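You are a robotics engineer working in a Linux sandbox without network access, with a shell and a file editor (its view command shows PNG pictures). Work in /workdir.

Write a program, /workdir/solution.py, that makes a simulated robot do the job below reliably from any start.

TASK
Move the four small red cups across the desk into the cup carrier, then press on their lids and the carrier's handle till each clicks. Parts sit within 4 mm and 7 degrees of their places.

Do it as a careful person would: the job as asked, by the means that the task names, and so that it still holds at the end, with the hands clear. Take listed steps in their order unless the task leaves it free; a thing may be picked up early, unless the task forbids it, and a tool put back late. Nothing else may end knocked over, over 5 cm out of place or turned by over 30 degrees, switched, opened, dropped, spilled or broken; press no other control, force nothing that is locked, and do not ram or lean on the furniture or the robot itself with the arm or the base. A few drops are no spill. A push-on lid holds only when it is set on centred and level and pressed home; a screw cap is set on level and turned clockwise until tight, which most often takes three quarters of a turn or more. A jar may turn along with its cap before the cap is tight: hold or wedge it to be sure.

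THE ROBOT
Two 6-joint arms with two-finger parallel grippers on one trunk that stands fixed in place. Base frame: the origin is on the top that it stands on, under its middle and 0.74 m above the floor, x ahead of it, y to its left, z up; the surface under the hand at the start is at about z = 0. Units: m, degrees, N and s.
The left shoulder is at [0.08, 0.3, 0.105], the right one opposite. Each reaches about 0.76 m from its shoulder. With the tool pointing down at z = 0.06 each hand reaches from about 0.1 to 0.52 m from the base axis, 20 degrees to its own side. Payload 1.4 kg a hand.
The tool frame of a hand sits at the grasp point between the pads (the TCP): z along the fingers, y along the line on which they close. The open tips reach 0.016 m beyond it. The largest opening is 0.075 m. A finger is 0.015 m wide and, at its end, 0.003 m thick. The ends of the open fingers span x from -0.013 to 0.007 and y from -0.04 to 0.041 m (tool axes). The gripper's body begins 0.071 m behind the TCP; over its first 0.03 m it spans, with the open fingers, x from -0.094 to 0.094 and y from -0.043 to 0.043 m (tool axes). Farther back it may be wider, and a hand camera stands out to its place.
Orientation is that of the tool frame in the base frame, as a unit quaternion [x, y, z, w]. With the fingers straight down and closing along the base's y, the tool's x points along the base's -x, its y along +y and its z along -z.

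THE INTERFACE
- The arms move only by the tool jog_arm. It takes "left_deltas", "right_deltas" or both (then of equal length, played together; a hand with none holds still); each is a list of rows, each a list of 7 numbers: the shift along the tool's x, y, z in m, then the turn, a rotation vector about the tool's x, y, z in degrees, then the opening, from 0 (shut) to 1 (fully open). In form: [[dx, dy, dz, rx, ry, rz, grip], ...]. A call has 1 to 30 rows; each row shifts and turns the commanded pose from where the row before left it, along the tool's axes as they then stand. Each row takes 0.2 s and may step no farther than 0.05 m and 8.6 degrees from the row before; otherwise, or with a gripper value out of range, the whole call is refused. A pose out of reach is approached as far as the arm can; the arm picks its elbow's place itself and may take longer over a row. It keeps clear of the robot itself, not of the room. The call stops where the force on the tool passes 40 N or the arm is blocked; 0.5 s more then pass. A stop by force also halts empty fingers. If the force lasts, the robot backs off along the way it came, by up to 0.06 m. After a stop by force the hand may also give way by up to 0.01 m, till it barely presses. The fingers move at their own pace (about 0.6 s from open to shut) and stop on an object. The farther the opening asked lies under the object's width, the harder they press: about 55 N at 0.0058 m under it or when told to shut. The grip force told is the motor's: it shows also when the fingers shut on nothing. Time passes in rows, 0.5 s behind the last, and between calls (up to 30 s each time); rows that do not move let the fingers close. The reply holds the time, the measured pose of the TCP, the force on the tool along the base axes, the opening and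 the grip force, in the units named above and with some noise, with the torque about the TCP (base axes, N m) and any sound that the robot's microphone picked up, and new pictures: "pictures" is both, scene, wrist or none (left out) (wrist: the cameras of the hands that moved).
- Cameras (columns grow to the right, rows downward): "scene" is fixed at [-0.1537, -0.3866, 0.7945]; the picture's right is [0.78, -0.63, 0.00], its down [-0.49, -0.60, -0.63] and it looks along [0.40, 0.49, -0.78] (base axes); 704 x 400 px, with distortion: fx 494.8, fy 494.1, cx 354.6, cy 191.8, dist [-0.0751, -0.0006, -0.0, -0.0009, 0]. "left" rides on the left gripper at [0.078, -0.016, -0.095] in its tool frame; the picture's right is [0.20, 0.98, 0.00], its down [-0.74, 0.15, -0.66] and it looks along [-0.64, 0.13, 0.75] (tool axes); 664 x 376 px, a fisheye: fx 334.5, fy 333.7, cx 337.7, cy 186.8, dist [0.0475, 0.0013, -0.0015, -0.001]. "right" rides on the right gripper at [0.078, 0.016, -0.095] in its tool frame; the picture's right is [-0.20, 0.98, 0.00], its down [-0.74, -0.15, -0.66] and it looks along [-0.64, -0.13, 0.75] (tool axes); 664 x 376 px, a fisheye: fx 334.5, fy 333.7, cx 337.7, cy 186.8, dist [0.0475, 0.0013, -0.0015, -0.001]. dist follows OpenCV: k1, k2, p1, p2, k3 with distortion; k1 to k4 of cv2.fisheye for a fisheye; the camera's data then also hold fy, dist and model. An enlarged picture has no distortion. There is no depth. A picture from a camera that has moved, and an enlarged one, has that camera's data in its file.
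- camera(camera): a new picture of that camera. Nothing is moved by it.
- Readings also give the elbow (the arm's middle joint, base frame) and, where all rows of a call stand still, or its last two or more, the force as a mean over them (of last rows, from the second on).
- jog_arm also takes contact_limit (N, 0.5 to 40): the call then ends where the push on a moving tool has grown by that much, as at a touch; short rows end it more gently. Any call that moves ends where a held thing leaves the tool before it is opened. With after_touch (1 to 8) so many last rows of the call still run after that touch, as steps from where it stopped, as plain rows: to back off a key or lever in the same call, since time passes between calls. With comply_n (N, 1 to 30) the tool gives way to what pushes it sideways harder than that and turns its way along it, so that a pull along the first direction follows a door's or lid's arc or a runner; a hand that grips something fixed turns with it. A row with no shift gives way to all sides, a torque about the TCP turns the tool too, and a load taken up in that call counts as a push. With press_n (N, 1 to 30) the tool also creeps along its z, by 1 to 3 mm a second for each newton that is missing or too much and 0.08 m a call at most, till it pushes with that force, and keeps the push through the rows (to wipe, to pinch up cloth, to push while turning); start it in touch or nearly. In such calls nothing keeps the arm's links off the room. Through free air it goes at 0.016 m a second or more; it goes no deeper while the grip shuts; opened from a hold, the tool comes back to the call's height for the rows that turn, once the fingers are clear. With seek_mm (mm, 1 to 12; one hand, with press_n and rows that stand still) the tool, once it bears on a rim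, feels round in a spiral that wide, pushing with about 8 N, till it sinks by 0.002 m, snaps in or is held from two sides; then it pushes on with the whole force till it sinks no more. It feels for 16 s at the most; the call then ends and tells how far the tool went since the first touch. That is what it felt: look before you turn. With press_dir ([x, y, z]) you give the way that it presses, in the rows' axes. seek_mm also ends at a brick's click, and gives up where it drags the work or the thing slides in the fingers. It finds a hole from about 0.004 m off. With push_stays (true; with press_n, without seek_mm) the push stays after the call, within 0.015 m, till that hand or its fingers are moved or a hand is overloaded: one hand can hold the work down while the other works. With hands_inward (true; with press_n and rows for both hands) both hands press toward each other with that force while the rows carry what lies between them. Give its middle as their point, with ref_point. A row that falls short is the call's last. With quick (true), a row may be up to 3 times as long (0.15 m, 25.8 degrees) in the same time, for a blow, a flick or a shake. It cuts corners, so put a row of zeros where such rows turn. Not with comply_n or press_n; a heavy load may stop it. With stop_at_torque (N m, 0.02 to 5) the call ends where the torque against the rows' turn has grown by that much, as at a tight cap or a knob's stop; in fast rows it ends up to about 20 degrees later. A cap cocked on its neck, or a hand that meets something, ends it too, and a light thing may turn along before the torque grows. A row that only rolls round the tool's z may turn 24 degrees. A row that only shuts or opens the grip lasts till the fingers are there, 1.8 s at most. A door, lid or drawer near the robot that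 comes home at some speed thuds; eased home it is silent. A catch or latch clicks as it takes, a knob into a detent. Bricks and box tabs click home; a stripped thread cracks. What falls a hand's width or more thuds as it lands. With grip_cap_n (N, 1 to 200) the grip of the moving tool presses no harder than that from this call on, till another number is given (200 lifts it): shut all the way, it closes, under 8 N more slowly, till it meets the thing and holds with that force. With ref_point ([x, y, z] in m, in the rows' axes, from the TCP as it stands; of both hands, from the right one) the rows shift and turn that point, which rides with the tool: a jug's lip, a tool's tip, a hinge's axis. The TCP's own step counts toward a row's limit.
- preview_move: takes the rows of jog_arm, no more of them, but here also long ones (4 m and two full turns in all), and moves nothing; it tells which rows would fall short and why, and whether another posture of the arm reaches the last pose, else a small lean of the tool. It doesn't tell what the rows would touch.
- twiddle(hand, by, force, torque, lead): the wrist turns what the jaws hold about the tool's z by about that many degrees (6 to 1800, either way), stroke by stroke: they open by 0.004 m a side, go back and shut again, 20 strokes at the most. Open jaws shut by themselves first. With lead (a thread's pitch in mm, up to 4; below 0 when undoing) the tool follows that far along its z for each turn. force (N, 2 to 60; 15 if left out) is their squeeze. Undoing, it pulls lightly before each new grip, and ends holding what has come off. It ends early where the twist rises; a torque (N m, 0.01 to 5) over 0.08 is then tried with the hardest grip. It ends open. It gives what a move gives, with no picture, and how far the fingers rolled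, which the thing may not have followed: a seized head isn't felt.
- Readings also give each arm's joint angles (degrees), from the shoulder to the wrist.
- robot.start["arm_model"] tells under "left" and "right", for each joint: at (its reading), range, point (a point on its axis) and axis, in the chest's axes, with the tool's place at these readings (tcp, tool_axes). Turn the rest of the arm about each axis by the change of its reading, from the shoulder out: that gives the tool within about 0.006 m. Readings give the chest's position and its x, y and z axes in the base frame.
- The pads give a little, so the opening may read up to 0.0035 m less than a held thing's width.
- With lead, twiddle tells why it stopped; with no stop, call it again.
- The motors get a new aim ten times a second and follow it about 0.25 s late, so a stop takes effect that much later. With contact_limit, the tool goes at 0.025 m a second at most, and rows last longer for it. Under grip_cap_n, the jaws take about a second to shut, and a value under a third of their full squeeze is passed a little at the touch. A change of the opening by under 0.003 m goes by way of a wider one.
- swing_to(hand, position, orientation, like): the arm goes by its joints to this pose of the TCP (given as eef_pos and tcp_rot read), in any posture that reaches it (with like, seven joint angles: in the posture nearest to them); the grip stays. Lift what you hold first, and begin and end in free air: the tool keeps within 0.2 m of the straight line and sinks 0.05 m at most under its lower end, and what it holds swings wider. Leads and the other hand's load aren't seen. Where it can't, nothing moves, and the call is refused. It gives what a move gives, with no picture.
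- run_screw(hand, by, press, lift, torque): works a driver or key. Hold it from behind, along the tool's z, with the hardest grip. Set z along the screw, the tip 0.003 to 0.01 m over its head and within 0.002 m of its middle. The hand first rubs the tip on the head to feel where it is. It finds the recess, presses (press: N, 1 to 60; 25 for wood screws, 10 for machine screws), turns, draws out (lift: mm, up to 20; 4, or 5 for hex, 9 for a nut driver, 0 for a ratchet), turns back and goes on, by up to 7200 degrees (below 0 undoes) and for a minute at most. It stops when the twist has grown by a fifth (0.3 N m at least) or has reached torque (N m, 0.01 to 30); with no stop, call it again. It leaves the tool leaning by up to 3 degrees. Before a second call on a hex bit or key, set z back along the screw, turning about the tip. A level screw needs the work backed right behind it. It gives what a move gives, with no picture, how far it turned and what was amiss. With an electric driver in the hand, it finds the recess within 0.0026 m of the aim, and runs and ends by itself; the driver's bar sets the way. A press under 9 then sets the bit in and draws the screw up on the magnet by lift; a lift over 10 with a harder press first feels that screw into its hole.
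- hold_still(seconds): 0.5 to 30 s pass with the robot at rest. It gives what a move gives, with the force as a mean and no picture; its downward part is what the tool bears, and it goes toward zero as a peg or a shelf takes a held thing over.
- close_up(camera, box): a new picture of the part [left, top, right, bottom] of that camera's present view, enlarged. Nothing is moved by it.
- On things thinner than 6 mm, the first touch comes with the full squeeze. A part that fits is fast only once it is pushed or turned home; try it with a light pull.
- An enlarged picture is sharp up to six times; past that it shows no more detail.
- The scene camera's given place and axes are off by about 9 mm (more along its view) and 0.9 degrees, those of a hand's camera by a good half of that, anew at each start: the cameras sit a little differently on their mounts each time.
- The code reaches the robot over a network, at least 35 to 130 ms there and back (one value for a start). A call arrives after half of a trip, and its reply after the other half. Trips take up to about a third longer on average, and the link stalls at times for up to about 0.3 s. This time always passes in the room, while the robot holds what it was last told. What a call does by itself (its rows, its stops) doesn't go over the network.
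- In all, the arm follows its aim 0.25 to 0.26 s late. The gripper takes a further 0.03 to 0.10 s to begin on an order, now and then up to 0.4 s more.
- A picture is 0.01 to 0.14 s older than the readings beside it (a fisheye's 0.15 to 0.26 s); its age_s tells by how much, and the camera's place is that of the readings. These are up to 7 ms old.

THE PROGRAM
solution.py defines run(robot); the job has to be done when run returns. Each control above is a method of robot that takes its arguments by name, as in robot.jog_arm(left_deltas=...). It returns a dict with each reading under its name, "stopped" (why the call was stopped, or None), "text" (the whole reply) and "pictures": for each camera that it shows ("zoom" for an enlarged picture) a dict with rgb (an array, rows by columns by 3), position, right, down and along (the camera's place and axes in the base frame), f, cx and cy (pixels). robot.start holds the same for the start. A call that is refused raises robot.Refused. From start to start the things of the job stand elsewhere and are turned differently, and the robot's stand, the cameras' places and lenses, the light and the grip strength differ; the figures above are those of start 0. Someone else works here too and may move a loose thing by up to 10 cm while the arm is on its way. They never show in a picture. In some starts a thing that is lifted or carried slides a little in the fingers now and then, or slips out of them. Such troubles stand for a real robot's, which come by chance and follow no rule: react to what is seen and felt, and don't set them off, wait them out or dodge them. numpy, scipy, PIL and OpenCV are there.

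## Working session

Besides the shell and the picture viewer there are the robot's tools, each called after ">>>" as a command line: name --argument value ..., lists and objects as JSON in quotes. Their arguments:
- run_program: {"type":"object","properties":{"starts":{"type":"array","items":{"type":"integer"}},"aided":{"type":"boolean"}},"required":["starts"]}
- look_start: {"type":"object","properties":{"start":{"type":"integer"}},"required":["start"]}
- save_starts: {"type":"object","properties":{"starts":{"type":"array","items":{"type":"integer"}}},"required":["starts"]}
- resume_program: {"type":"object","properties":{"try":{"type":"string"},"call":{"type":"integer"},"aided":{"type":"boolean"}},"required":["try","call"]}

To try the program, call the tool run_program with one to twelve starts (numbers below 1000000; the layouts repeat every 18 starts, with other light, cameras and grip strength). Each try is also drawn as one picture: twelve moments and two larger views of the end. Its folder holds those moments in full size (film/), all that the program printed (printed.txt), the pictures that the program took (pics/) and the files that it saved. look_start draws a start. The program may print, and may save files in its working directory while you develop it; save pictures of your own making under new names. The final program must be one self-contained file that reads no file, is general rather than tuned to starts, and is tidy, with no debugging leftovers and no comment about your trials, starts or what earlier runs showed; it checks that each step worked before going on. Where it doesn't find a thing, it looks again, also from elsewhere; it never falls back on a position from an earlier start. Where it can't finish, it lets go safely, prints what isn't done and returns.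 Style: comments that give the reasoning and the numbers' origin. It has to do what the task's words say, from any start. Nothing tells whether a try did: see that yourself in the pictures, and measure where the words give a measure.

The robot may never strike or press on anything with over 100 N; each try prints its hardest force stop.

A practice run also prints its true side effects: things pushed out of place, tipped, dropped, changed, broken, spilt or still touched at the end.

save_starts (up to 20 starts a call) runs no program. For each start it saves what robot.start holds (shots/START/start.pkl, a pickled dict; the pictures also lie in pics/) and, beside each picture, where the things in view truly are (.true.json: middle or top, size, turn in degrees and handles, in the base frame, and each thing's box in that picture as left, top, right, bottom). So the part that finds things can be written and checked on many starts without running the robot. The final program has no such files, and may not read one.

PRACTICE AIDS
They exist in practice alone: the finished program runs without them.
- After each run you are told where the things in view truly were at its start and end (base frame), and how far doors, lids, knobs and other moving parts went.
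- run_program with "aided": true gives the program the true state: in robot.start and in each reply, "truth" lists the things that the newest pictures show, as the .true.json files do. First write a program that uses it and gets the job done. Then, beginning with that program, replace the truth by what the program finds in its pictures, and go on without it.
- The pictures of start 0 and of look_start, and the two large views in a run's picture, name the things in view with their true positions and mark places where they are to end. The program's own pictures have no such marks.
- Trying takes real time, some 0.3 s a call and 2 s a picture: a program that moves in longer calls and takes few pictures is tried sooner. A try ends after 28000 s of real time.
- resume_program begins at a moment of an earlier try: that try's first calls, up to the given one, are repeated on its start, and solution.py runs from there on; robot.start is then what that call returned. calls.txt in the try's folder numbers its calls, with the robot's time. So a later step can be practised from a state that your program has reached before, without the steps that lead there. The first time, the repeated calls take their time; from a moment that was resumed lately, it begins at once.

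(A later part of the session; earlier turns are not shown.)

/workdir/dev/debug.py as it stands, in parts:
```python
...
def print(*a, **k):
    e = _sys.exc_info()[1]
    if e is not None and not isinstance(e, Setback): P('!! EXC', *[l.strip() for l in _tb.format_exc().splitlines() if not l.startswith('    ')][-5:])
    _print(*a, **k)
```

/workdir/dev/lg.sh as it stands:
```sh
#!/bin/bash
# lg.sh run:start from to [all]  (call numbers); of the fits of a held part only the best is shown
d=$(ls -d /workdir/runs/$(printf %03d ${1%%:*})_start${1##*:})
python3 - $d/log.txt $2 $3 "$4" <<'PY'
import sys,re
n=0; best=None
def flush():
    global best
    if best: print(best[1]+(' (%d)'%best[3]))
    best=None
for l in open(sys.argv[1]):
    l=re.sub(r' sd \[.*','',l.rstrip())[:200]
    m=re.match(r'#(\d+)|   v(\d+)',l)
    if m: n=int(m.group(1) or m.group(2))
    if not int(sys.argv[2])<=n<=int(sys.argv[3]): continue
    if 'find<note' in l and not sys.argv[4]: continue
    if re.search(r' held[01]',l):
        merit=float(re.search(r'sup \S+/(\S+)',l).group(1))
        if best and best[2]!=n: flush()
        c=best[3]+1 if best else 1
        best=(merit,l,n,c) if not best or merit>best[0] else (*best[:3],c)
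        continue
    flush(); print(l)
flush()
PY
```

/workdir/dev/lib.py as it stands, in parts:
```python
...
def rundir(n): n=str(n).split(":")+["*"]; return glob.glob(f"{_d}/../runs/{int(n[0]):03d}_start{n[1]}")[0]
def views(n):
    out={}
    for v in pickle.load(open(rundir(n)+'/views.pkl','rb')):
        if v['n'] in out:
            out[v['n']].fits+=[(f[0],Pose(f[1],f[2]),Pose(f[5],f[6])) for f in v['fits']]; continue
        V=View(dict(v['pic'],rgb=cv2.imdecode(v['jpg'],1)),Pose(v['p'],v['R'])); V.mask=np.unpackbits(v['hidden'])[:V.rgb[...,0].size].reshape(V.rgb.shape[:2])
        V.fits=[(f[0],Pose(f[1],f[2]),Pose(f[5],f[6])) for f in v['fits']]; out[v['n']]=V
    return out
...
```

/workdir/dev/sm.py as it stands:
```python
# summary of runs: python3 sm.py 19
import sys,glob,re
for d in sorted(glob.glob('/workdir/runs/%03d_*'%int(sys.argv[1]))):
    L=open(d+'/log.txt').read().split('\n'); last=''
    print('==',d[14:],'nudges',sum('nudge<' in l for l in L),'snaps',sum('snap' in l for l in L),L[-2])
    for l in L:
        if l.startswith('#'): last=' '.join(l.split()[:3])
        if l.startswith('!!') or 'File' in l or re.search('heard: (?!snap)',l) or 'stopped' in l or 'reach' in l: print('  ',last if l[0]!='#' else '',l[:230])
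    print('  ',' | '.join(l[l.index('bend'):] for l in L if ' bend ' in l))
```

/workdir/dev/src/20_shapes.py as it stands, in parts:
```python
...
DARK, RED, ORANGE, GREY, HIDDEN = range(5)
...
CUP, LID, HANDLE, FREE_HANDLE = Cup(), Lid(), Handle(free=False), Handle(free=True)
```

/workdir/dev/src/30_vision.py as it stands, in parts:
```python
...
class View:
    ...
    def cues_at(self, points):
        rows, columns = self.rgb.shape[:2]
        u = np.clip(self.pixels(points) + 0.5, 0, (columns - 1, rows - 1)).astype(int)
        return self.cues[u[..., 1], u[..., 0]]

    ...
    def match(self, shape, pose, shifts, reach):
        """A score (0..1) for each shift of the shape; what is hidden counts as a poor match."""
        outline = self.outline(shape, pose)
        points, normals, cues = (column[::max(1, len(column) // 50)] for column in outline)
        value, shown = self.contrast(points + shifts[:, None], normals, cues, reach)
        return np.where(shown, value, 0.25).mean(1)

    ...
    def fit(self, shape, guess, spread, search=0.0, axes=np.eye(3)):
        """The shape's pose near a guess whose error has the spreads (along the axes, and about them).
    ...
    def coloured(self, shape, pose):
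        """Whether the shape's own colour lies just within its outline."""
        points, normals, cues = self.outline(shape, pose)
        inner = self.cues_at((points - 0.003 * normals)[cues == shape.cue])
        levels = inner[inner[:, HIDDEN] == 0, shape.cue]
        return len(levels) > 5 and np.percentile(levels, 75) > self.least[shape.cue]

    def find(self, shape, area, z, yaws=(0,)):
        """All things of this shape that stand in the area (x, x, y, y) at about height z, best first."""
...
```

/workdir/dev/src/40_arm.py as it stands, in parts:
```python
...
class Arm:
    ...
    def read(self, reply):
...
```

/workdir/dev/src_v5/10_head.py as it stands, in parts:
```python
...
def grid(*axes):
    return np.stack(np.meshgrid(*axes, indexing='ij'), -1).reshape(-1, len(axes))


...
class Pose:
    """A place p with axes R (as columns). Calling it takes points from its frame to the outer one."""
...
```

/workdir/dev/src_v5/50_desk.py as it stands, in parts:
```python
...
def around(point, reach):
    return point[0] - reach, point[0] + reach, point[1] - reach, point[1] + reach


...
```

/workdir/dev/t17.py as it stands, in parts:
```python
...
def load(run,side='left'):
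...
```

```bash
cd /workdir/dev; python3 sm.py 24 | cut -c1-200; cp ../solution.py good_024_debug.py
```

```text
== 024_start47 nudges 23 snaps 5 cpu 115 calls 289
   bend [0.0,-0.1,-0.1,-0.1,0.7,-1.6] offset [-0.5,-3.1,2.5] mount [81.5,-15.4,-98.7] clicks 2 fric [1.0,0.8,0.9,1.0,1.3,1.0] | bend [-0.7,0.3,-0.0,1.9,-1.9,3.7] offset [10.1,-7.0,3.5] mount [68.5,14.
== 024_start54 nudges 18 snaps 5 cpu 121 calls 281
   bend [0.0,0.2,0.1,3.5,-0.4,-3.4] offset [14.9,-1.4,0.3] mount [76.7,-16.2,-90.6] clicks 3 fric [1.0,0.9,0.7,0.7,1.1,1.0] | bend [-0.3,0.1,-0.2,-1.0,-0.4,3.1] offset [-4.2,-5.4,3.7] mount [80.6,16.4
== 024_start55 nudges 32 snaps 5 cpu 116 calls 296
   bend [0.0,-0.5,-0.3,-1.8,2.0,-2.5] offset [-8.4,-7.6,2.5] mount [77.8,-16.2,-91.5] clicks 4 fric [1.2,1.2,0.9,1.0,1.0,1.0] | bend [-0.4,0.5,-0.1,0.7,-1.6,0.7] offset [4.0,-4.7,2.2] mount [80.1,20.6
== 024_start56 nudges 22 snaps 5 cpu 124 calls 283
   bend [0.0,-0.5,-0.1,2.8,0.3,-0.9] offset [11.8,-1.8,-1.5] mount [82.4,-16.8,-100.3] clicks 4 fric [1.3,0.9,0.5,1.1,0.9,1.0] | bend [-0.1,0.5,-0.1,1.4,-0.4,-0.7] offset [5.6,-4.5,4.6] mount [75.8,15
== 024_start57 nudges 15 snaps 5 cpu 90 calls 258
   bend [0.0,-0.1,-0.0,2.7,1.0,-3.7] offset [11.0,-5.8,0.8] mount [72.3,-22.6,-85.6] clicks 5 fric [1.1,1.1,1.1,0.8,1.1,1.0] | bend [0.0,0.0,0.0,0.0,0.0,0.0] offset [0.0,0.0,0.0] mount [78.5,16.0,-95.
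== 024_start58 nudges 36 snaps 5 cpu 157 calls 300
   bend [0.0,-0.3,0.0,2.7,0.3,-3.8] offset [11.3,-4.0,1.0] mount [82.4,-16.3,-101.3] clicks 4 fric [0.8,1.3,0.5,0.9,0.9,1.1] | bend [0.0,0.2,-0.3,2.0,3.1,5.6] offset [6.9,4.6,1.5] mount [84.4,15.5,-10
== 024_start59 nudges 13 snaps 5 cpu 145 calls 283
   #22 64.7 l !! a cup is not where it was follow<take
   bend [-0.0,-0.2,-0.3,-3.1,0.2,-2.2] offset [-14.1,-2.2,2.2] mount [75.9,-21.6,-102.9] clicks 3 fric [1.1,1.0,0.8,0.9,1.3,1.0] | bend [0.1,-0.2,-0.2,-1.2,-0.4,-1.3] offset [-3.8,-1.4,1.2] mount [78.
== 024_start60 nudges 30 snaps 5 cpu 129 calls 304
   #282 488.5 l !! the handle did not go home put<work
   bend [-0.0,-0.1,-0.0,2.5,-2.4,-0.1] offset [10.4,6.9,1.2] mount [78.0,-14.9,-93.0] clicks 4 fric [1.0,1.0,0.7,0.8,0.7,1.0] | bend [-0.3,0.7,-0.4,-1.2,-0.1,2.1] offset [-10.1,-2.0,3.9] mount [79.0,1
== 024_start61 nudges 11 snaps 5 cpu 119 calls 269
   bend [-0.0,-0.5,-0.2,-0.9,0.7,0.1] offset [-4.2,-2.0,0.0] mount [75.9,-18.8,-100.0] clicks 4 fric [1.0,1.1,0.5,0.8,0.9,1.1] | bend [0.5,0.3,-0.2,2.3,2.3,-3.4] offset [9.2,1.4,3.2] mount [74.2,13.6,
== 024_start62 nudges 46 snaps 5 cpu 176 calls 353
   #80 186.8 l !! a cup is not where it was fetch<work
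   #240 449.3 l !! a lid is not where it was fetch<work
   #247 471.0 l !! a lid is not where it was fetch<work
   bend [-0.0,-0.1,-0.2,-2.6,1.3,3.5] offset [-11.7,-1.1,3.4] mount [73.0,-13.3,-86.5] clicks 3 fric [1.2,1.1,1.0,1.3,1.4,0.9] | bend [0.5,0.1,-0.1,0.9,2.3,-1.5] offset [4.1,-0.6,2.9] mount [74.3,15.4
== 024_start63 nudges 22 snaps 5 cpu 138 calls 296
   #234 429.5 l !! a lid is not where it was fetch<work
   bend [-0.0,-0.2,-0.1,1.0,0.2,1.0] offset [3.7,0.0,1.6] mount [76.5,-16.6,-92.8] clicks 3 fric [1.2,1.1,0.9,0.7,1.2,1.0] | bend [-0.2,0.8,-0.3,2.8,0.1,3.3] offset [8.9,-3.8,2.0] mount [92.1,17.6,-94
== 024_start64 nudges 9 snaps 5 cpu 159 calls 267
   bend [-0.0,-0.1,-0.1,-0.3,-2.2,-1.2] offset [-1.6,5.3,0.9] mount [81.2,-13.3,-104.0] clicks 4 fric [1.1,1.0,0.8,1.0,1.0,1.0] | bend [-0.5,0.5,-0.0,1.2,-2.6,-0.6] offset [3.1,-4.4,2.3] mount [77.1,1
```

```bash
cd /workdir/dev; ./lg.sh 24:62 225 275 all | grep -v sits | cut -c1-170
```

```text
   v225 follow<take lid [179.1,-163.6,16.2] d [0.4,-0.1,0.3] tilt [-1.3,0.3] yaw 0.0 sup 0.97/0.79 seen 1.00
#226 424.3 l move<take n4 [182.2,-148.4,29.6] F [-0.2,0.9,3.7] gap 74.9 0N  err [-2.5,-0.4,3.9] rot [-0.1,0.1,0.0]
#227 426.4 l fingers<take n3 [183.4,-148.6,29.2] F [0.2,2.3,3.1] gap 61.6 7N grip_cap_n=6
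#228 427.7 l fingers<take n3 [183.5,-148.5,29.1] F [0.2,1.9,1.9] gap 61.1 26N grip_cap_n=30
#229 429.3 l move<take n5 [183.3,-145.8,58.9] F [0.4,0.9,-4.0] gap 61.1 25N  err [-0.7,2.6,1.7] rot [0.5,0.1,0.0]
   v230 inspect<take held1.000 [177.9,-160.1,43.6] d [-2.6,0.6,-1.5] tilt [0.8,0.2] yaw -75.6 sup 0.71/0.56 seen 0.77 (1)
#231 434.5 l move<go n21 [320.5,95.0,136.2] F [5.2,-5.2,2.2] gap 61.1 25N  err [-1.4,-1.9,-0.5] rot [-0.3,0.2,0.1] off [-2.2,1.9,35.5]
   v232 inspect<align held1.000 [320.8,85.6,121.8] d [-0.5,0.2,1.0] tilt [-1.7,-0.1] yaw -39.3 sup 0.90/0.67 seen 0.75 (1)
   v232 track<align carrier [281.6,40.9,12.2] d [3.9,-2.8,-0.6] tilt [-0.6,-0.1] yaw 90.4 sup 0.82/0.51 seen 0.49
#233 436.5 l move<settle n5 [322.8,94.4,117.3] F [0.9,1.1,3.3] gap 61.1 26N  err [-1.3,0.8,2.1] rot [-0.4,-0.3,0.1] off [0.6,1.2,18.1]
   v234 track<align carrier [279.8,42.3,11.6] d [-1.8,1.5,-0.6] tilt [-0.3,0.0] yaw 90.5 sup 0.85/0.46 seen 0.53
#235 438.9 l move<press n7 [321.5,93.7,99.0] F [-2.1,3.4,2.0] gap 61.1 25N  heard: snap err [-0.8,-0.8,-0.0] rot [0.2,0.2,-0.1] off [-0.7,0.8,-0.0]
#236 439.9 l move<press n2 [321.5,93.7,99.0] F [-3.1,3.7,0.5] gap 61.1 26N  err [0.0,0.0,0.0] rot [0.0,0.0,0.0] off [-0.7,0.8,-0.0]
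#237 441.4 l fingers<let_go n3 [321.3,93.9,97.9] F [-1.2,1.8,1.7] gap 75.0 0N
#238 443.1 l move<let_go n5 [321.4,93.9,135.0] F [-4.3,4.2,-3.7] gap 75.0 0N  err [-0.1,0.1,-0.8] rot [0.3,0.4,0.0]
   v239 track<put carrier [278.3,43.4,11.2] d [-1.5,1.0,-0.4] tilt [0.1,0.6] yaw 90.1 sup 0.80/0.51 seen 0.62
#240 449.3 l move<go n20 [332.8,379.8,80.6] F [1.0,-1.4,2.5] gap 75.0 0N  err [-0.6,-0.8,-1.3] rot [0.1,0.2,0.1]
!! a lid is not where it was fetch<work
#242 452.1 l recover<persist n4 [333.2,380.1,80.4] F [1.5,-0.5,2.8] gap 75.0 0N
#243 454.6 l move<let_go n10 [331.8,379.0,177.6] F [-6.3,-1.6,-5.0] gap 75.0 0N  err [-2.0,-0.6,1.5] rot [-0.0,0.1,0.2]
#245 461.1 l move<go n21 [241.6,98.7,207.3] F [-2.6,4.4,-4.4] gap 75.0 0N  err [1.5,-0.9,1.9] rot [-0.4,0.1,-1.1]
   v246 track<review carrier [279.1,43.0,10.8] d [0.8,-0.3,-0.4] tilt [0.3,0.3] yaw 90.5 sup 0.84/0.47 seen 0.85
   v246 find<note lid [446.3,-41.7,6.9] d [-1.7,-1.7,-3.1] tilt [-0.0,0.5] yaw -0.0 sup 0.84/0.67 seen 1.00
   v246 find<note lid [267.2,-215.1,9.0] d [-0.8,0.9,-1.0] tilt [0.7,-0.2] yaw -0.0 sup 0.82/0.70 seen 0.67
   v246 find<note handle [418.1,44.4,12.5] d [-1.9,4.4,2.5] tilt [0.3,-0.6] yaw 94.7 sup 0.96/0.68 seen 0.49
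#247 471.0 l move<go n20 [260.7,-171.1,74.7] F [-3.8,12.6,-3.9] gap 75.0 0N  err [0.5,3.6,-4.3] rot [0.8,0.0,1.0]
!! a lid is not where it was fetch<work
#249 473.8 l recover<persist n4 [260.5,-170.8,75.5] F [-5.6,13.1,-3.3] gap 75.0 0N
#250 476.4 l move<let_go n10 [262.3,-172.4,170.9] F [3.3,-6.9,0.0] gap 75.0 0N  err [-0.4,-1.6,-0.3] rot [-11.1,-4.4,-0.2]
#252 481.3 l move<go n16 [239.1,99.9,204.6] F [1.6,-4.5,2.6] gap 75.0 0N  err [-2.3,-0.7,-1.0] rot [0.4,-0.0,-0.5]
   v253 track<review carrier [279.3,43.8,10.9] d [0.2,0.8,0.1] tilt [0.2,0.4] yaw 90.5 sup 0.82/0.46 seen 0.86
   v253 find<note lid [446.5,-40.9,6.7] d [-1.5,-0.9,-3.3] tilt [0.2,0.4] yaw 0.0 sup 0.80/0.66 seen 1.00
   v253 find<note lid [267.7,-215.2,8.2] d [-0.3,0.8,-1.8] tilt [0.7,0.2] yaw 0.0 sup 0.90/0.81 seen 0.63
   v253 find<note handle [421.7,43.0,10.3] d [1.7,-1.0,0.3] tilt [0.1,-0.4] yaw 93.3 sup 0.95/0.64 seen 0.49
#254 490.9 l move<go n23 [262.3,390.0,174.6] F [0.5,-1.8,2.4] gap 75.0 0N  err [1.3,1.0,-1.4] rot [0.1,0.2,0.4]
#255 495.4 r move<go n19 [251.4,-212.9,85.6] F [0.6,-2.0,2.6] gap 75.0 0N  err [1.9,0.2,2.1] rot [0.3,-0.1,-0.1]
   v256 find<note lid [265.3,-212.7,9.3] d [-0.4,0.5,1.1] tilt [-0.3,-0.2] yaw 0.0 sup 1.00/0.84 seen 1.00
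   v256 find<note lid [265.3,-212.7,9.3] d [1.3,-0.7,-0.7] tilt [-0.3,-0.2] yaw 0.0 sup 1.00/0.84 seen 1.00
   v256 find<note lid [316.3,187.6,12.5] d [0.3,-0.4,2.5] tilt [8.6,-9.3] yaw -0.7 sup 0.80/0.46 seen 0.43
   v256 find<note lid [326.6,211.5,4.5] d [-1.4,-4.5,-5.5] tilt [11.7,-10.1] yaw -1.0 sup 0.89/0.46 seen 0.44
#257 502.5 r move<go n23 [260.1,-209.5,66.8] F [-0.5,0.7,2.6] gap 75.0 0N  err [-1.1,0.1,0.0] rot [-0.1,-0.1,-0.2]
   v258 follow<take lid [265.0,-211.5,9.7] d [-0.3,1.2,0.4] tilt [-0.1,-0.3] yaw 0.0 sup 0.98/0.79 seen 1.00
#259 504.3 r move<settle n5 [261.0,-208.8,46.6] F [-1.1,1.8,2.5] gap 75.0 0N  err [0.3,-0.5,-0.6] rot [-0.2,-0.1,-0.1]
   v260 follow<take lid [263.3,-211.5,9.4] d [-1.7,0.0,-0.3] tilt [0.3,-0.0] yaw 0.0 sup 0.96/0.78 seen 1.00
#261 505.9 r move<settle n4 [257.8,-208.3,32.5] F [-0.6,1.8,1.5] gap 75.0 0N  err [-1.2,0.1,-0.3] rot [0.2,0.0,0.0]
   v262 follow<take lid [263.4,-211.8,9.9] d [0.1,-0.3,0.5] tilt [0.3,0.0] yaw 0.0 sup 0.95/0.75 seen 1.00
#263 507.4 r move<take n4 [258.5,-207.9,28.4] F [-0.9,0.4,7.3] gap 75.0 0N  err [-0.7,0.7,5.5] rot [0.2,-0.1,-0.1]
#264 510.6 r fingers<take n3 [258.5,-207.5,28.4] F [-0.1,-0.7,8.3] gap 60.6 6N grip_cap_n=6
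#265 511.8 r fingers<take n3 [258.4,-207.5,28.4] F [-1.5,-0.9,9.2] gap 60.2 26N grip_cap_n=30
#266 513.4 r move<take n5 [259.6,-206.8,57.4] F [-0.3,0.1,-3.9] gap 60.2 26N  err [1.3,0.8,0.8] rot [0.0,0.2,-0.0]
   v267 inspect<take held1.000 [264.1,-211.2,38.2] d [-0.6,-0.2,0.3] tilt [-0.1,-0.0] yaw 82.7 sup 0.98/0.84 seen 0.76 (1)
#268 517.7 r move<go n17 [315.6,4.6,141.6] F [-4.5,-6.5,-5.5] gap 60.2 26N  err [-0.3,-0.6,2.8] rot [0.1,0.0,-0.0] off [-0.4,0.6,38.8]
   v269 inspect<align held1.000 [322.6,-0.2,122.4] d [-0.1,-0.1,0.1] tilt [0.4,0.3] yaw 48.9 sup 0.98/0.78 seen 0.76 (1)
   v269 track<align carrier [278.1,42.4,11.6] d [-1.1,-1.4,0.7] tilt [0.0,0.1] yaw 89.6 sup 0.78/0.54 seen 0.52
#270 519.8 r move<settle n5 [313.9,4.0,116.9] F [6.7,6.9,3.1] gap 60.2 26N  err [0.1,0.3,-2.6] rot [-0.3,0.3,-0.1] off [0.2,0.0,13.4]
   v271 track<align carrier [278.7,42.3,12.2] d [0.6,-0.1,0.6] tilt [-0.4,-0.3] yaw 90.1 sup 0.84/0.46 seen 0.53
#272 521.5 r nudge<settle n4 [314.2,4.4,116.4] F [6.0,5.8,2.2] gap 60.2 26N  e 1.6 1.7 went [-0.1,-0.0,-0.0,-0.2,-0.2,-0.0]
   v273 track<align carrier [278.8,42.0,12.6] d [0.1,-0.3,0.4] tilt [-0.7,-0.2] yaw 90.1 sup 0.84/0.40 seen 0.54
#274 523.4 r move<press n5 [314.8,6.0,108.4] F [0.1,-0.4,3.1] gap 60.2 26N  err [0.4,1.2,2.7] rot [0.7,0.1,-0.2] off [1.4,-0.4,2.7]
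#275 524.6 r move<press n3 [314.2,6.2,103.1] F [4.2,2.2,7.5] gap 60.2 26N  heard: snap err [-0.2,1.5,5.8] rot [0.7,0.2,-0.1] off [1.7,0.2,-2.2]
```

```bash
cd /workdir/dev; ./lg.sh 24:60 270 300 | grep -v sits | cut -c1-170;  ./lg.sh 24:63 228 244 all | grep -v sits | cut -c1-170
```

```text
#270 473.2 l move<settle n5 [325.5,88.6,138.9] F [6.4,-4.1,4.0] gap 6.5 50N  err [-1.0,-0.0,0.5] rot [0.2,-0.0,-0.0] off [0.3,1.0,26.5]
   v271 inspect<align held1.000 [324.5,95.5,58.0] d [0.1,0.3,0.0] tilt [0.5,-0.2] yaw 89.2 sup 0.92/0.67 seen 0.65 (1)
   v271 track<align carrier [326.1,92.8,13.2] d [0.9,-1.3,0.7] tilt [-0.2,-0.2] yaw 89.3 sup 0.76/0.50 seen 0.66
#272 475.1 l nudge<settle n4 [326.7,86.4,138.0] F [5.9,-3.9,3.7] gap 6.5 51N  e 3.7 3.9 went [0.1,0.1,0.2,-0.8,-0.3,0.1]
#273 476.5 l nudge<settle n4 [326.2,87.4,135.1] F [5.0,-4.0,2.4] gap 6.5 51N  e 1.6 1.8 went [-0.1,-0.0,0.7,-0.4,0.0,-0.0]
#274 477.9 l nudge<settle n4 [326.9,86.8,135.2] F [6.0,-3.4,2.3] gap 6.5 51N  e 1.5 1.5 went [0.0,-0.0,0.0,-0.3,0.1,-0.0]
#275 479.5 l nudge<settle n4 [327.8,89.2,135.0] F [4.8,-2.8,1.2] gap 6.5 51N  e 1.5 1.5 went [-0.0,-0.4,0.5,-0.3,0.8,-0.0]
   v276 inspect<align held1.000 [327.1,95.4,53.9] d [0.1,0.1,0.2] tilt [0.2,-1.0] yaw 89.6 sup 0.88/0.62 seen 0.65 (1)
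   v276 track<align carrier [325.0,93.4,12.6] d [-1.1,0.6,-0.6] tilt [-0.1,0.0] yaw 89.3 sup 0.78/0.50 seen 0.66
#277 481.6 l nudge<settle n4 [325.8,87.0,135.1] F [3.7,-1.8,-0.2] gap 6.5 50N  e 3.6 3.7 went [0.5,0.1,-0.2,0.0,-0.1,0.4]
   v278 inspect<align held1.000 [325.6,93.9,54.4] d [0.1,0.1,0.2] tilt [0.2,-1.1] yaw 89.6 sup 0.93/0.69 seen 0.65 (1)
   v278 track<align carrier [325.3,93.5,12.8] d [0.2,0.2,0.2] tilt [-0.1,-0.0] yaw 89.3 sup 0.76/0.51 seen 0.66
#279 483.7 l move<enter n5 [327.7,86.8,129.2] F [-2.0,-0.9,2.2] gap 6.5 50N  err [-0.3,-2.4,5.3] rot [-0.4,-0.5,-0.2] off [-3.0,-0.4,17.4]
#280 485.1 l move<enter n4 [327.9,87.1,128.3] F [1.2,-0.9,8.3] gap 6.5 51N  err [-0.3,-2.4,7.4] rot [-0.4,-0.4,-0.2] off [-2.9,-0.3,16.4]
#281 486.7 l move<enter n5 [327.7,87.6,127.8] F [2.3,-3.2,9.6] gap 6.5 50N  err [-0.4,-1.8,9.6] rot [-0.5,-0.5,-0.3] off [-2.5,-0.4,15.6]
#282 488.5 l move<enter n6 [327.4,88.4,127.2] F [1.2,-2.2,12.2] gap 6.5 50N  err [-0.6,-0.8,13.0] rot [-0.6,-0.6,-0.2] off [-1.6,-0.3,15.0]
!! the handle did not go home put<work
#283 489.9 l recover<persist n4 [327.9,88.0,115.1] F [-0.4,-0.6,2.7] gap 6.5 51N
#284 491.9 l move<recover n7 [329.2,87.1,160.4] F [-6.2,3.9,-4.7] gap 6.5 51N  err [1.2,-1.0,0.4] rot [-0.5,-0.6,-0.0] off [-3.1,-2.0,48.4]
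   v285 track<recover carrier [325.0,93.1,12.0] d [-0.2,-0.4,-0.8] tilt [-0.0,0.1] yaw 89.2 sup 0.79/0.53 seen 0.63
#286 494.0 l move<go n5 [327.8,84.8,204.6] F [-4.5,5.6,-6.2] gap 6.5 50N  err [0.7,-2.8,0.5] rot [-0.1,0.1,-0.3]
   v287 inspect<align held1.000 [325.4,91.2,124.0] d [0.1,-0.0,-0.2] tilt [0.2,0.3] yaw 89.2 sup 0.96/0.64 seen 0.65 (1)
   v287 track<align carrier [324.1,94.8,12.0] d [-0.9,1.8,-0.0] tilt [0.2,0.3] yaw 89.3 sup 0.83/0.53 seen 0.50
#288 496.7 l move<settle n8 [327.0,89.8,158.7] F [5.6,-5.6,4.6] gap 6.5 50N  err [-0.8,-0.8,-0.7] rot [0.4,0.4,-0.3] off [-0.3,1.3,47.3]
   v289 inspect<align held1.000 [323.1,95.1,78.0] d [-0.1,-0.0,-0.1] tilt [0.5,0.6] yaw 88.8 sup 0.92/0.68 seen 0.65 (1)
   v289 track<align carrier [326.2,93.1,12.6] d [2.0,-1.7,0.7] tilt [-0.1,-0.1] yaw 89.3 sup 0.79/0.52 seen 0.66
#290 498.9 l move<settle n5 [328.9,89.4,139.1] F [6.4,-4.7,2.7] gap 6.5 50N  err [0.2,0.0,0.8] rot [-0.0,0.1,0.0] off [-0.0,-0.1,26.8]
   v291 inspect<align held1.000 [326.6,93.8,58.9] d [-0.0,0.0,0.2] tilt [-0.3,-0.2] yaw 89.5 sup 0.90/0.65 seen 0.65 (1)
   v291 track<align carrier [326.6,92.9,13.0] d [0.4,-0.3,0.4] tilt [-0.2,-0.2] yaw 89.3 sup 0.77/0.49 seen 0.66
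#292 501.4 l move<enter n6 [327.1,87.8,128.2] F [5.0,-2.1,5.3] gap 6.5 51N  err [-0.8,0.1,3.6] rot [-0.2,-0.2,0.3] off [-0.2,0.5,15.7]
#293 502.8 l move<enter n4 [327.1,87.2,127.2] F [0.2,-0.4,7.0] gap 6.5 50N  err [-0.8,-0.5,6.0] rot [-0.3,-0.3,0.2] off [-0.9,0.4,15.0]
#294 504.1 l move<enter n4 [328.1,88.5,117.1] F [1.0,-2.1,3.1] gap 6.5 50N  err [-0.8,-0.4,-1.1] rot [-0.0,-0.0,-0.1] off [-0.4,0.8,4.9]
#295 505.3 l move<press n3 [328.3,88.7,112.7] F [0.9,-1.7,3.9] gap 6.5 50N  err [-0.8,-0.4,0.5] rot [-0.0,-0.0,-0.1] off [-0.4,0.8,0.5]
#296 506.6 l move<press n3 [328.2,88.6,111.3] F [3.8,-3.6,10.8] gap 6.5 50N  heard: snap err [-0.8,-0.3,6.8] rot [-0.2,-0.2,-0.1] off [-0.7,0.4,-1.2]
#297 507.6 l move<press n2 [328.1,88.4,111.6] F [-0.4,0.0,5.0] gap 6.5 50N  err [-0.0,-0.2,0.1] rot [-0.1,0.0,-0.1] off [-1.0,0.5,-1.1]
#298 508.9 l fingers<let_go n3 [329.8,87.1,110.7] F [0.1,-1.0,2.4] gap 19.4 0N
#299 511.4 l move<let_go n9 [331.4,86.9,189.6] F [-5.2,4.1,-5.2] gap 19.4 0N  err [1.6,-0.1,-0.1] rot [-0.5,-0.6,-0.1]
#300 513.0 l fingers<let_go n3 [331.7,87.1,189.3] F [-5.9,4.3,-5.6] gap 74.9 0N
#228 414.4 r move<press n4 [366.1,61.9,108.3] F [1.3,1.4,9.5] gap 60.3 27N  heard: snap err [0.2,0.7,13.6] rot [1.1,-0.3,-0.2] off [1.2,-0.3,-2.3]
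#229 415.4 r move<press n2 [366.7,61.6,108.7] F [0.4,-0.1,5.1] gap 60.3 28N  err [0.1,0.2,-0.1] rot [0.1,-0.0,-0.1] off [1.4,-0.3,-2.4]
#230 416.8 r fingers<let_go n3 [367.6,62.1,108.6] F [1.0,0.2,3.3] gap 75.0 0N
#231 418.4 r move<let_go n5 [368.1,61.5,146.2] F [-7.7,-9.3,-4.7] gap 75.0 0N  err [0.7,-0.2,0.4] rot [0.3,-0.5,-0.1]
   v232 track<put carrier [326.1,95.8,9.9] d [-1.1,0.6,-1.2] tilt [-0.2,0.6] yaw 89.7 sup 0.72/0.38 seen 0.77
#233 426.8 r move<go n25 [255.8,-394.2,180.8] F [-2.4,3.7,-4.8] gap 75.0 0N  err [-2.8,0.9,0.8] rot [-0.3,0.3,-0.1]
#234 429.5 l move<go n10 [280.0,458.6,84.9] F [0.2,0.3,3.9] gap 74.8 0N  err [0.5,0.7,2.2] rot [-0.6,0.3,0.5]
!! a lid is not where it was fetch<work
#236 431.9 l recover<persist n4 [280.2,458.8,84.6] F [-0.7,0.5,3.2] gap 74.8 0N
#237 434.5 l move<let_go n10 [280.0,457.0,174.2] F [-3.7,-3.3,-5.0] gap 74.8 0N  err [-1.2,-1.2,-2.7] rot [0.2,-0.3,0.3]
#239 440.8 l move<go n23 [280.3,127.5,205.3] F [-4.5,3.8,-5.8] gap 74.8 0N  err [-1.4,0.5,-1.5] rot [0.2,0.3,0.1]
   v240 track<review carrier [326.7,94.0,10.6] d [0.6,-1.8,0.6] tilt [-0.1,0.5] yaw 89.7 sup 0.78/0.43 seen 0.91
   v240 find<note lid [392.2,-54.2,8.3] d [0.2,1.8,-1.7] tilt [-0.5,0.0] yaw -0.0 sup 0.97/0.69 seen 0.43
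   v240 find<note handle [469.4,92.1,9.6] d [1.4,0.1,-0.4] tilt [-0.3,0.7] yaw 89.8 sup 0.98/0.66 seen 0.84
#241 449.8 l move<go n16 [385.0,-37.5,81.9] F [-7.8,8.5,-3.3] gap 74.8 0N  err [0.8,-1.2,-0.1] rot [0.2,-0.4,-0.6]
   v242 find<note lid [391.8,-52.3,12.5] d [0.3,1.7,3.0] tilt [-0.7,0.3] yaw -0.0 sup 0.99/0.78 seen 1.00
   v242 find<note lid [391.8,-52.3,12.5] d [-0.2,-0.3,2.5] tilt [-0.7,0.4] yaw -0.0 sup 0.99/0.79 seen 1.00
#243 454.1 l move<go n8 [391.1,-54.8,72.3] F [-5.7,6.3,-0.6] gap 74.8 0N  err [3.0,-0.5,3.8] rot [-1.7,-1.3,0.5]
   v244 follow<take lid [392.1,-51.8,11.9] d [0.3,0.5,-0.6] tilt [-0.7,-0.0] yaw 0.0 sup 0.96/0.82 seen 1.00
```

```bash
cd /workdir/dev; python3 show.py 24:62 1 2 248r 256 246 81r; grep -n 'find<note lid' ../runs/024_start62/log.txt | awk -F'lid ' '{print $1, $2}' | grep -E '\[3[0-9][0-9]\.[0-9],(3|4)[0-9][0-9]' | cut -c1-170;  grep -n 'find<note lid' ../runs/024_start63/log.txt | grep -E '\[[23][0-9][0-9]\.[0-9],(4|5)[0-9][0-9]' | cut -c1-170; ./lg.sh 24:62 76 92 all | grep -v sits | cut -c1-170
```

```text
639:   v194 find<note  [349.5,386.7,7.3] d [1.5,-1.3,-2.7] tilt [-7.6,-7.7] yaw 0.5 sup 0.81/0.49 seen 0.47 sd [2.4,9.2,2.7]
568:   v206 find<note lid [321.9,459.3,7.0] d [-2.1,-0.7,-3.0] tilt [-10.6,-0.3] yaw 0.0 sup 0.96/0.99 seen 0.31 sd [4.5,9.2,2.5]
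569:   v206 find<note lid [293.7,462.9,5.6] d [-2.3,-1.1,-4.4] tilt [-12.0,-0.2] yaw 0.0 sup 0.89/0.74 seen 0.50 sd [5.1,9.3,2.4]
#76 177.3 l fingers<let_go n3 [324.6,9.5,81.4] F [-2.4,0.0,2.2] gap 62.2 0N
#77 179.2 l move<let_go n6 [325.0,9.6,126.4] F [-5.7,6.3,-4.6] gap 62.2 0N  err [0.1,0.1,0.8] rot [0.4,0.2,-0.2]
#78 180.5 l fingers<let_go n3 [324.8,9.7,126.4] F [-6.0,7.2,-3.5] gap 75.0 0N
   v79 track<put carrier [279.4,41.9,12.0] d [-0.4,0.5,0.5] tilt [0.0,0.5] yaw 90.3 sup 0.89/0.65 seen 0.46
#80 186.8 l move<go n18 [167.7,212.3,141.4] F [1.4,-4.4,3.6] gap 75.0 0N  err [0.3,-2.2,-1.6] rot [0.1,0.3,-0.0]
   v81 find<note cup [425.0,295.5,10.5] d [-3.0,-0.5,0.5] tilt [0.0,0.0] yaw 0.0 sup 0.99/0.83 seen 0.84
   v81 find<note cup [209.2,240.4,11.5] d [-2.8,-3.6,1.5] tilt [-0.0,0.2] yaw -0.0 sup 0.93/0.77 seen 0.96
   v81 find<note lid [451.0,-44.8,6.3] d [7.0,-8.8,-3.7] tilt [-0.7,2.6] yaw -0.0 sup 0.90/0.57 seen 1.00
   v81 find<note lid [178.7,-163.3,9.2] d [2.7,-3.3,-0.8] tilt [0.4,0.1] yaw 0.0 sup 1.00/0.87 seen 0.80
   v81 find<note handle [421.0,42.1,11.4] d [1.0,-1.9,1.4] tilt [-0.2,0.2] yaw 90.8 sup 0.94/0.69 seen 0.86
!! a cup is not where it was fetch<work
#82 191.9 l recover<persist n4 [168.2,212.6,141.4] F [1.1,-3.4,2.6] gap 75.0 0N
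#83 193.5 l move<let_go n5 [167.2,213.8,175.1] F [-2.6,1.0,-4.6] gap 75.0 0N  err [-1.1,1.2,-0.9] rot [-0.8,-1.0,-0.0]
   v84 find<note cup [422.9,296.0,9.3] d [2.9,-0.0,-0.7] tilt [0.2,0.4] yaw 0.0 sup 0.87/0.72 seen 1.00
   v84 find<note cup [206.9,241.8,11.3] d [-5.1,-2.2,1.3] tilt [0.3,0.6] yaw 0.0 sup 0.92/0.74 seen 1.00
   v84 find<note cup [368.7,209.6,9.7] d [0.7,-2.4,-0.3] tilt [-0.0,-0.0] yaw 0.0 sup 0.88/0.77 seen 0.27
   v84 find<note lid [174.4,-159.8,7.8] d [2.4,-7.8,-2.2] tilt [0.9,-0.0] yaw -0.0 sup 1.00/0.86 seen 1.00
   v84 find<note lid [437.6,-37.6,8.6] d [1.6,-5.6,-1.4] tilt [0.4,2.8] yaw 0.0 sup 0.85/0.63 seen 1.00
   v84 find<note handle [417.6,42.8,9.4] d [1.6,-1.2,-0.6] tilt [-0.2,-0.0] yaw 90.6 sup 0.95/0.65 seen 1.00
#85 200.4 l move<go n12 [241.2,96.4,205.8] F [-2.6,4.9,-5.7] gap 75.0 0N  err [-0.1,-2.5,0.3] rot [-0.3,0.4,0.4]
   v86 track<review carrier [277.6,43.6,10.8] d [-1.8,1.7,-1.2] tilt [0.1,0.4] yaw 90.1 sup 0.93/0.63 seen 0.87
   v86 find<note cup [371.3,209.8,10.7] d [-0.7,-2.2,0.7] tilt [0.0,0.3] yaw 0.0 sup 0.88/0.75 seen 1.00
   v86 find<note cup [425.5,296.2,9.5] d [1.5,0.2,-0.5] tilt [-0.2,0.5] yaw 0.0 sup 0.97/0.81 seen 0.62
   v86 find<note lid [175.6,-159.5,9.4] d [-0.4,-3.5,-0.6] tilt [0.7,-0.2] yaw -0.0 sup 1.00/0.85 seen 1.00
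   v86 find<note lid [445.2,-41.4,6.1] d [1.2,-1.4,-3.9] tilt [-0.3,0.7] yaw -0.0 sup 0.84/0.71 seen 1.00
   v86 find<note lid [344.7,-103.8,7.2] d [0.7,0.2,-2.8] tilt [0.5,0.5] yaw 0.0 sup 0.79/0.70 seen 1.00
   v86 find<note lid [265.2,-215.0,7.8] d [1.2,1.0,-2.2] tilt [0.7,0.6] yaw 0.0 sup 0.89/0.75 seen 0.75
   v86 find<note lid [241.9,77.8,7.7] d [1.9,-2.2,-2.3] tilt [1.8,0.6] yaw 0.0 sup 0.79/0.46 seen 0.45
   v86 find<note handle [419.8,43.0,10.1] d [-0.2,3.0,0.1] tilt [0.1,-0.2] yaw 92.4 sup 0.97/0.70 seen 0.50
#87 210.7 l move<go n13 [207.0,247.0,144.5] F [1.0,1.5,3.1] gap 75.0 0N  err [-0.8,1.7,1.2] rot [0.2,-0.2,-0.3]
   v88 find<note cup [208.0,241.3,10.9] d [-0.9,-2.5,-0.4] tilt [0.2,0.5] yaw 0.0 sup 0.91/0.73 seen 0.91
   v88 find<note cup [370.9,209.3,10.0] d [2.9,-2.7,-0.0] tilt [0.2,0.1] yaw 0.0 sup 0.92/0.64 seen 1.00
   v88 find<note cup [208.0,241.3,10.9] d [0.0,-2.7,0.9] tilt [0.2,0.5] yaw 0.0 sup 0.91/0.74 seen 0.91
   v88 find<note cup [349.1,-48.9,13.2] d [1.1,-0.9,3.2] tilt [0.4,-1.0] yaw -0.0 sup 0.66/0.47 seen 0.31
   v88 find<note lid [264.0,-212.5,9.1] d [0.0,-0.5,-0.9] tilt [1.3,0.7] yaw 0.0 sup 0.98/0.88 seen 0.61
#89 217.6 l move<go n15 [203.3,243.6,127.0] F [3.3,-0.3,2.6] gap 75.0 0N  err [-0.4,-1.0,0.5] rot [-0.4,0.5,-0.2]
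   v90 follow<take cup [210.7,240.7,10.7] d [2.7,-0.6,-0.1] tilt [-0.2,-0.2] yaw 0.0 sup 0.94/0.77 seen 0.95
#91 219.3 l move<settle n5 [205.9,243.8,106.0] F [3.1,-0.7,2.8] gap 75.0 0N  err [0.4,-0.6,-0.1] rot [-0.1,0.1,0.2]
   v92 follow<take cup [209.3,241.7,10.8] d [-1.4,0.9,0.0] tilt [-0.0,-0.0] yaw -0.0 sup 0.94/0.74 seen 1.00
```

View /workdir/dev/a.png

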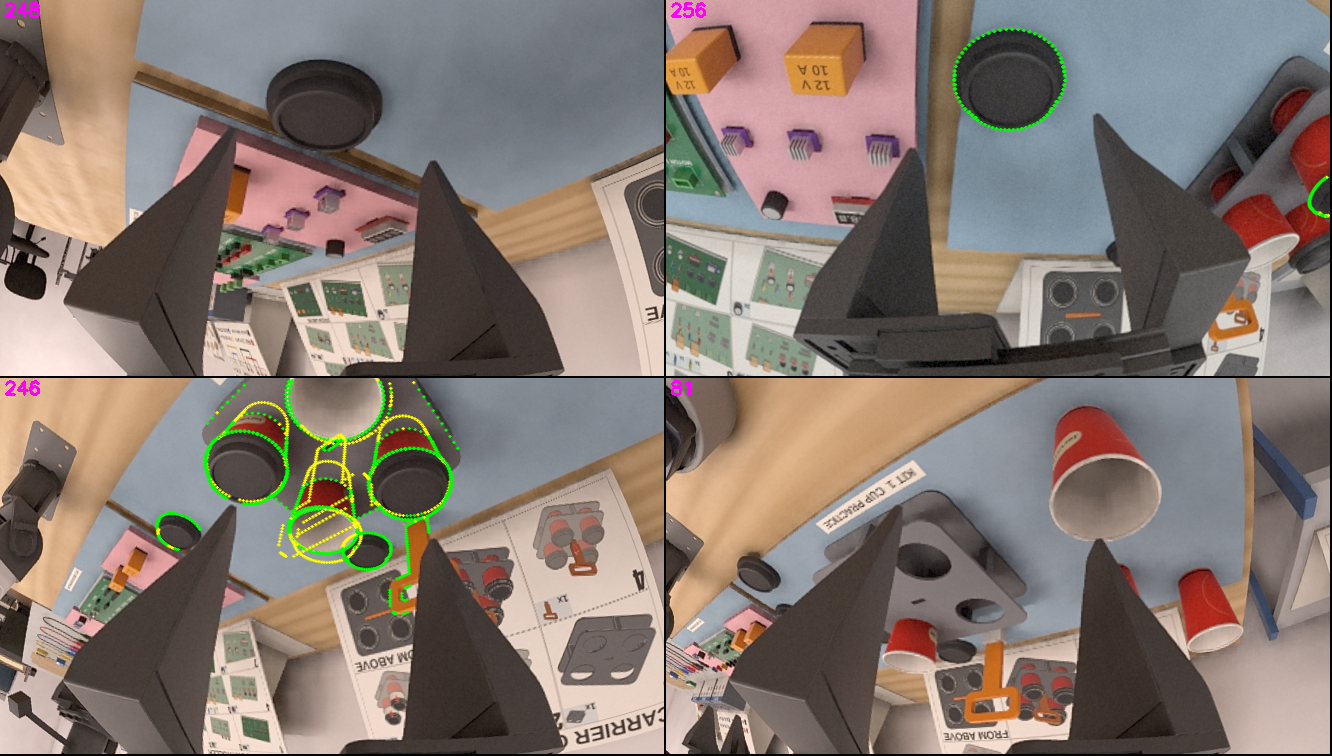

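```bash
cd /workdir/dev; cat > t24.py <<'EOF'
from lib import *
V=views('24:62'); v=V.get(248)
D=pickle.load(open(rundir('24:62')+'/views.pkl','rb'))
print([ (d['n'],len(d['fits'])) for d in D if 245<d['n']<250])
v.cues[...,HIDDEN]=v.mask
p=np.array([0.2672,-0.2151,0.009])
print('least',v.least[DARK])
shifts=grid(*[np.arange(-0.03,0.031,0.004)]*2,(0,))
for dz in (0,0.005,0.01,0.015,-0.005,-0.01):
    s=v.match(LID,Pose(p+dz*Z),shifts,0.004); print(dz,s.max(),shifts[s.argmax()]*1e3)
c=v.cues_at(p+shifts+0.6*LID.height*Z); print(c[c[:,HIDDEN]==0,DARK].max())
f=v.fit(LID,Pose(p),(0.01,0.01,0.008,.15,.15,.1),0.012); print(f.p*1e3,f.support,f.seen,v.coloured(LID,f))
print([ (q.p*1e3,q.support) for q in v.find(LID,around(p,0.03),0.009)])
EOF
python3 t24.py
```

```text
[(246, 13), (248, 0)]
least -6.236363
0 0.8345472 [  6. -10.   0.]
0.005 0.9555432 [ 2. -6.  0.]
0.01 0.95060223 [-2.  2.  0.]
0.015 0.92091274 [-6. 10.  0.]
-0.005 0.74416596 [  6. -14.   0.]
-0.01 0.5814686 [ 10. -10.   0.]
-4.2177873
[ 266.9 -215.8   14.3] 0.7407407407407407 1.0 True
[]
```

```bash
cd /workdir/dev; ls ../runs/024_start62/; python3 - <<'EOF'
import glob,re,numpy as np
rows=[]
for f in sorted(glob.glob('/workdir/runs/02[34]_*/log.txt')):
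    L=open(f).read().split('\n')
    taken={'cup':[],'lid':[],'handle':[]}
    for l in L:
        m=re.search(r'follow<take (\w+) (\S+) ',l)
        if m: taken[m.group(1)].append(eval(m.group(2))[:2])
    home=np.array([eval(l.split('carrier ')[1].split(' ')[0]) for l in L if 'track<' in l][0])
    for l in L:
        m=re.search(r'v(\d+) find<note (\w+) (\S+) .*tilt (\S+) .*sup (\S+)/(\S+) seen (\S+) sd (\S+)',l)
        if m and float(m.group(7))>0.45:
            p=np.array(eval(m.group(3))); k=m.group(2)
            if np.abs(p-home)[:2].max()<95 or p[0]>home[0]+210: continue
            if min(np.hypot(*(p[:2]-q)) for q in [(0,0),(60,300),(60,-300)])<70: continue
            d=np.hypot(*(np.array(taken[k])-p[:2]).T).min()
            rows.append((k,d<30,max(eval(m.group(8))[:2]),f[14:25],m.group(1),p.round(0).tolist(),m.group(4),m.group(5),m.group(6),m.group(7)))
for k in taken:
    t=[r[2] for r in rows if r[0]==k and r[1]]; print(k,len(t),np.percentile(t,[50,75,90,95,100]))
    for r in rows:
        if r[0]==k and not r[1]: print('   ',*r[2:])
EOF
```

```text
calls.pkl
calls.txt
film
film.png
log.txt
pics
printed.txt
solution.py
views.pkl
cup 714 [0.9   1.4   2.3   3.435 8.4  ]
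    1.0 023_start37 18 [315.0, 327.0, 11.0] [0.4,-0.3] 0.72 0.57 0.92
    1.0 023_start37 18 [315.0, 325.0, 11.0] [0.2,-0.5] 0.73 0.51 0.96
    1.0 023_start37 18 [315.0, 324.0, 11.0] [-0.0,-0.0] 0.78 0.59 1.00
    0.9 023_start37 18 [315.0, 323.0, 10.0] [-0.4,-0.5] 0.82 0.67 1.00
    4.1 023_start37 19 [315.0, 322.0, 15.0] [1.3,-1.4] 0.75 0.56 1.00
    1.0 023_start37 21 [316.0, 325.0, 11.0] [0.1,-0.6] 0.67 0.49 1.00
    0.3 023_start37 51 [315.0, 325.0, 10.0] [0.1,-0.2] 0.90 0.76 0.94
    2.1 024_start62 22 [165.0, 205.0, 8.0] [-0.8,1.9] 0.60 0.34 1.00
    3.3 024_start62 47 [164.0, 208.0, 10.0] [1.0,-0.1] 0.73 0.54 0.67
    1.0 024_start62 47 [164.0, 205.0, 13.0] [0.2,0.1] 0.95 0.80 0.81
    3.4 024_start62 49 [165.0, 208.0, 11.0] [1.0,-0.2] 0.75 0.56 0.55
lid 877 [1.9  3.2  4.84 6.12 7.9 ]
    6.3 023_start43 250 [468.0, -282.0, 6.0] [-2.5,17.2] 0.88 0.50 0.51
    7.9 023_start45 193 [477.0, -293.0, 12.0] [-0.5,6.8] 0.81 0.52 0.53
    8.3 023_start52 231 [399.0, 372.0, 12.0] [9.7,-5.0] 0.95 0.50 0.53
    6.2 024_start61 213 [467.0, -286.0, 6.0] [-2.6,18.8] 0.79 0.47 0.50
    9.2 024_start62 194 [350.0, 387.0, 7.0] [-7.6,-7.7] 0.81 0.49 0.47
    9.3 024_start63 206 [294.0, 463.0, 6.0] [-12.0,-0.2] 0.89 0.74 0.50
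handle 308 [1.3 2.  3.4 3.9 5.2]
    3.2 023_start48 21 [497.0, 20.0, -2.0] [1.6,-0.4] 0.65 0.39 0.64
    4.6 023_start48 132 [505.0, 69.0, 2.0] [-1.0,-1.0] 0.59 0.42 0.56
    6.0 023_start53 19 [-14.0, 502.0, 9.0] [0.1,-0.0] 0.56 0.50 1.00
    5.9 024_start58 140 [508.0, 129.0, -5.0] [1.8,-1.3] 0.71 0.52 0.48
```

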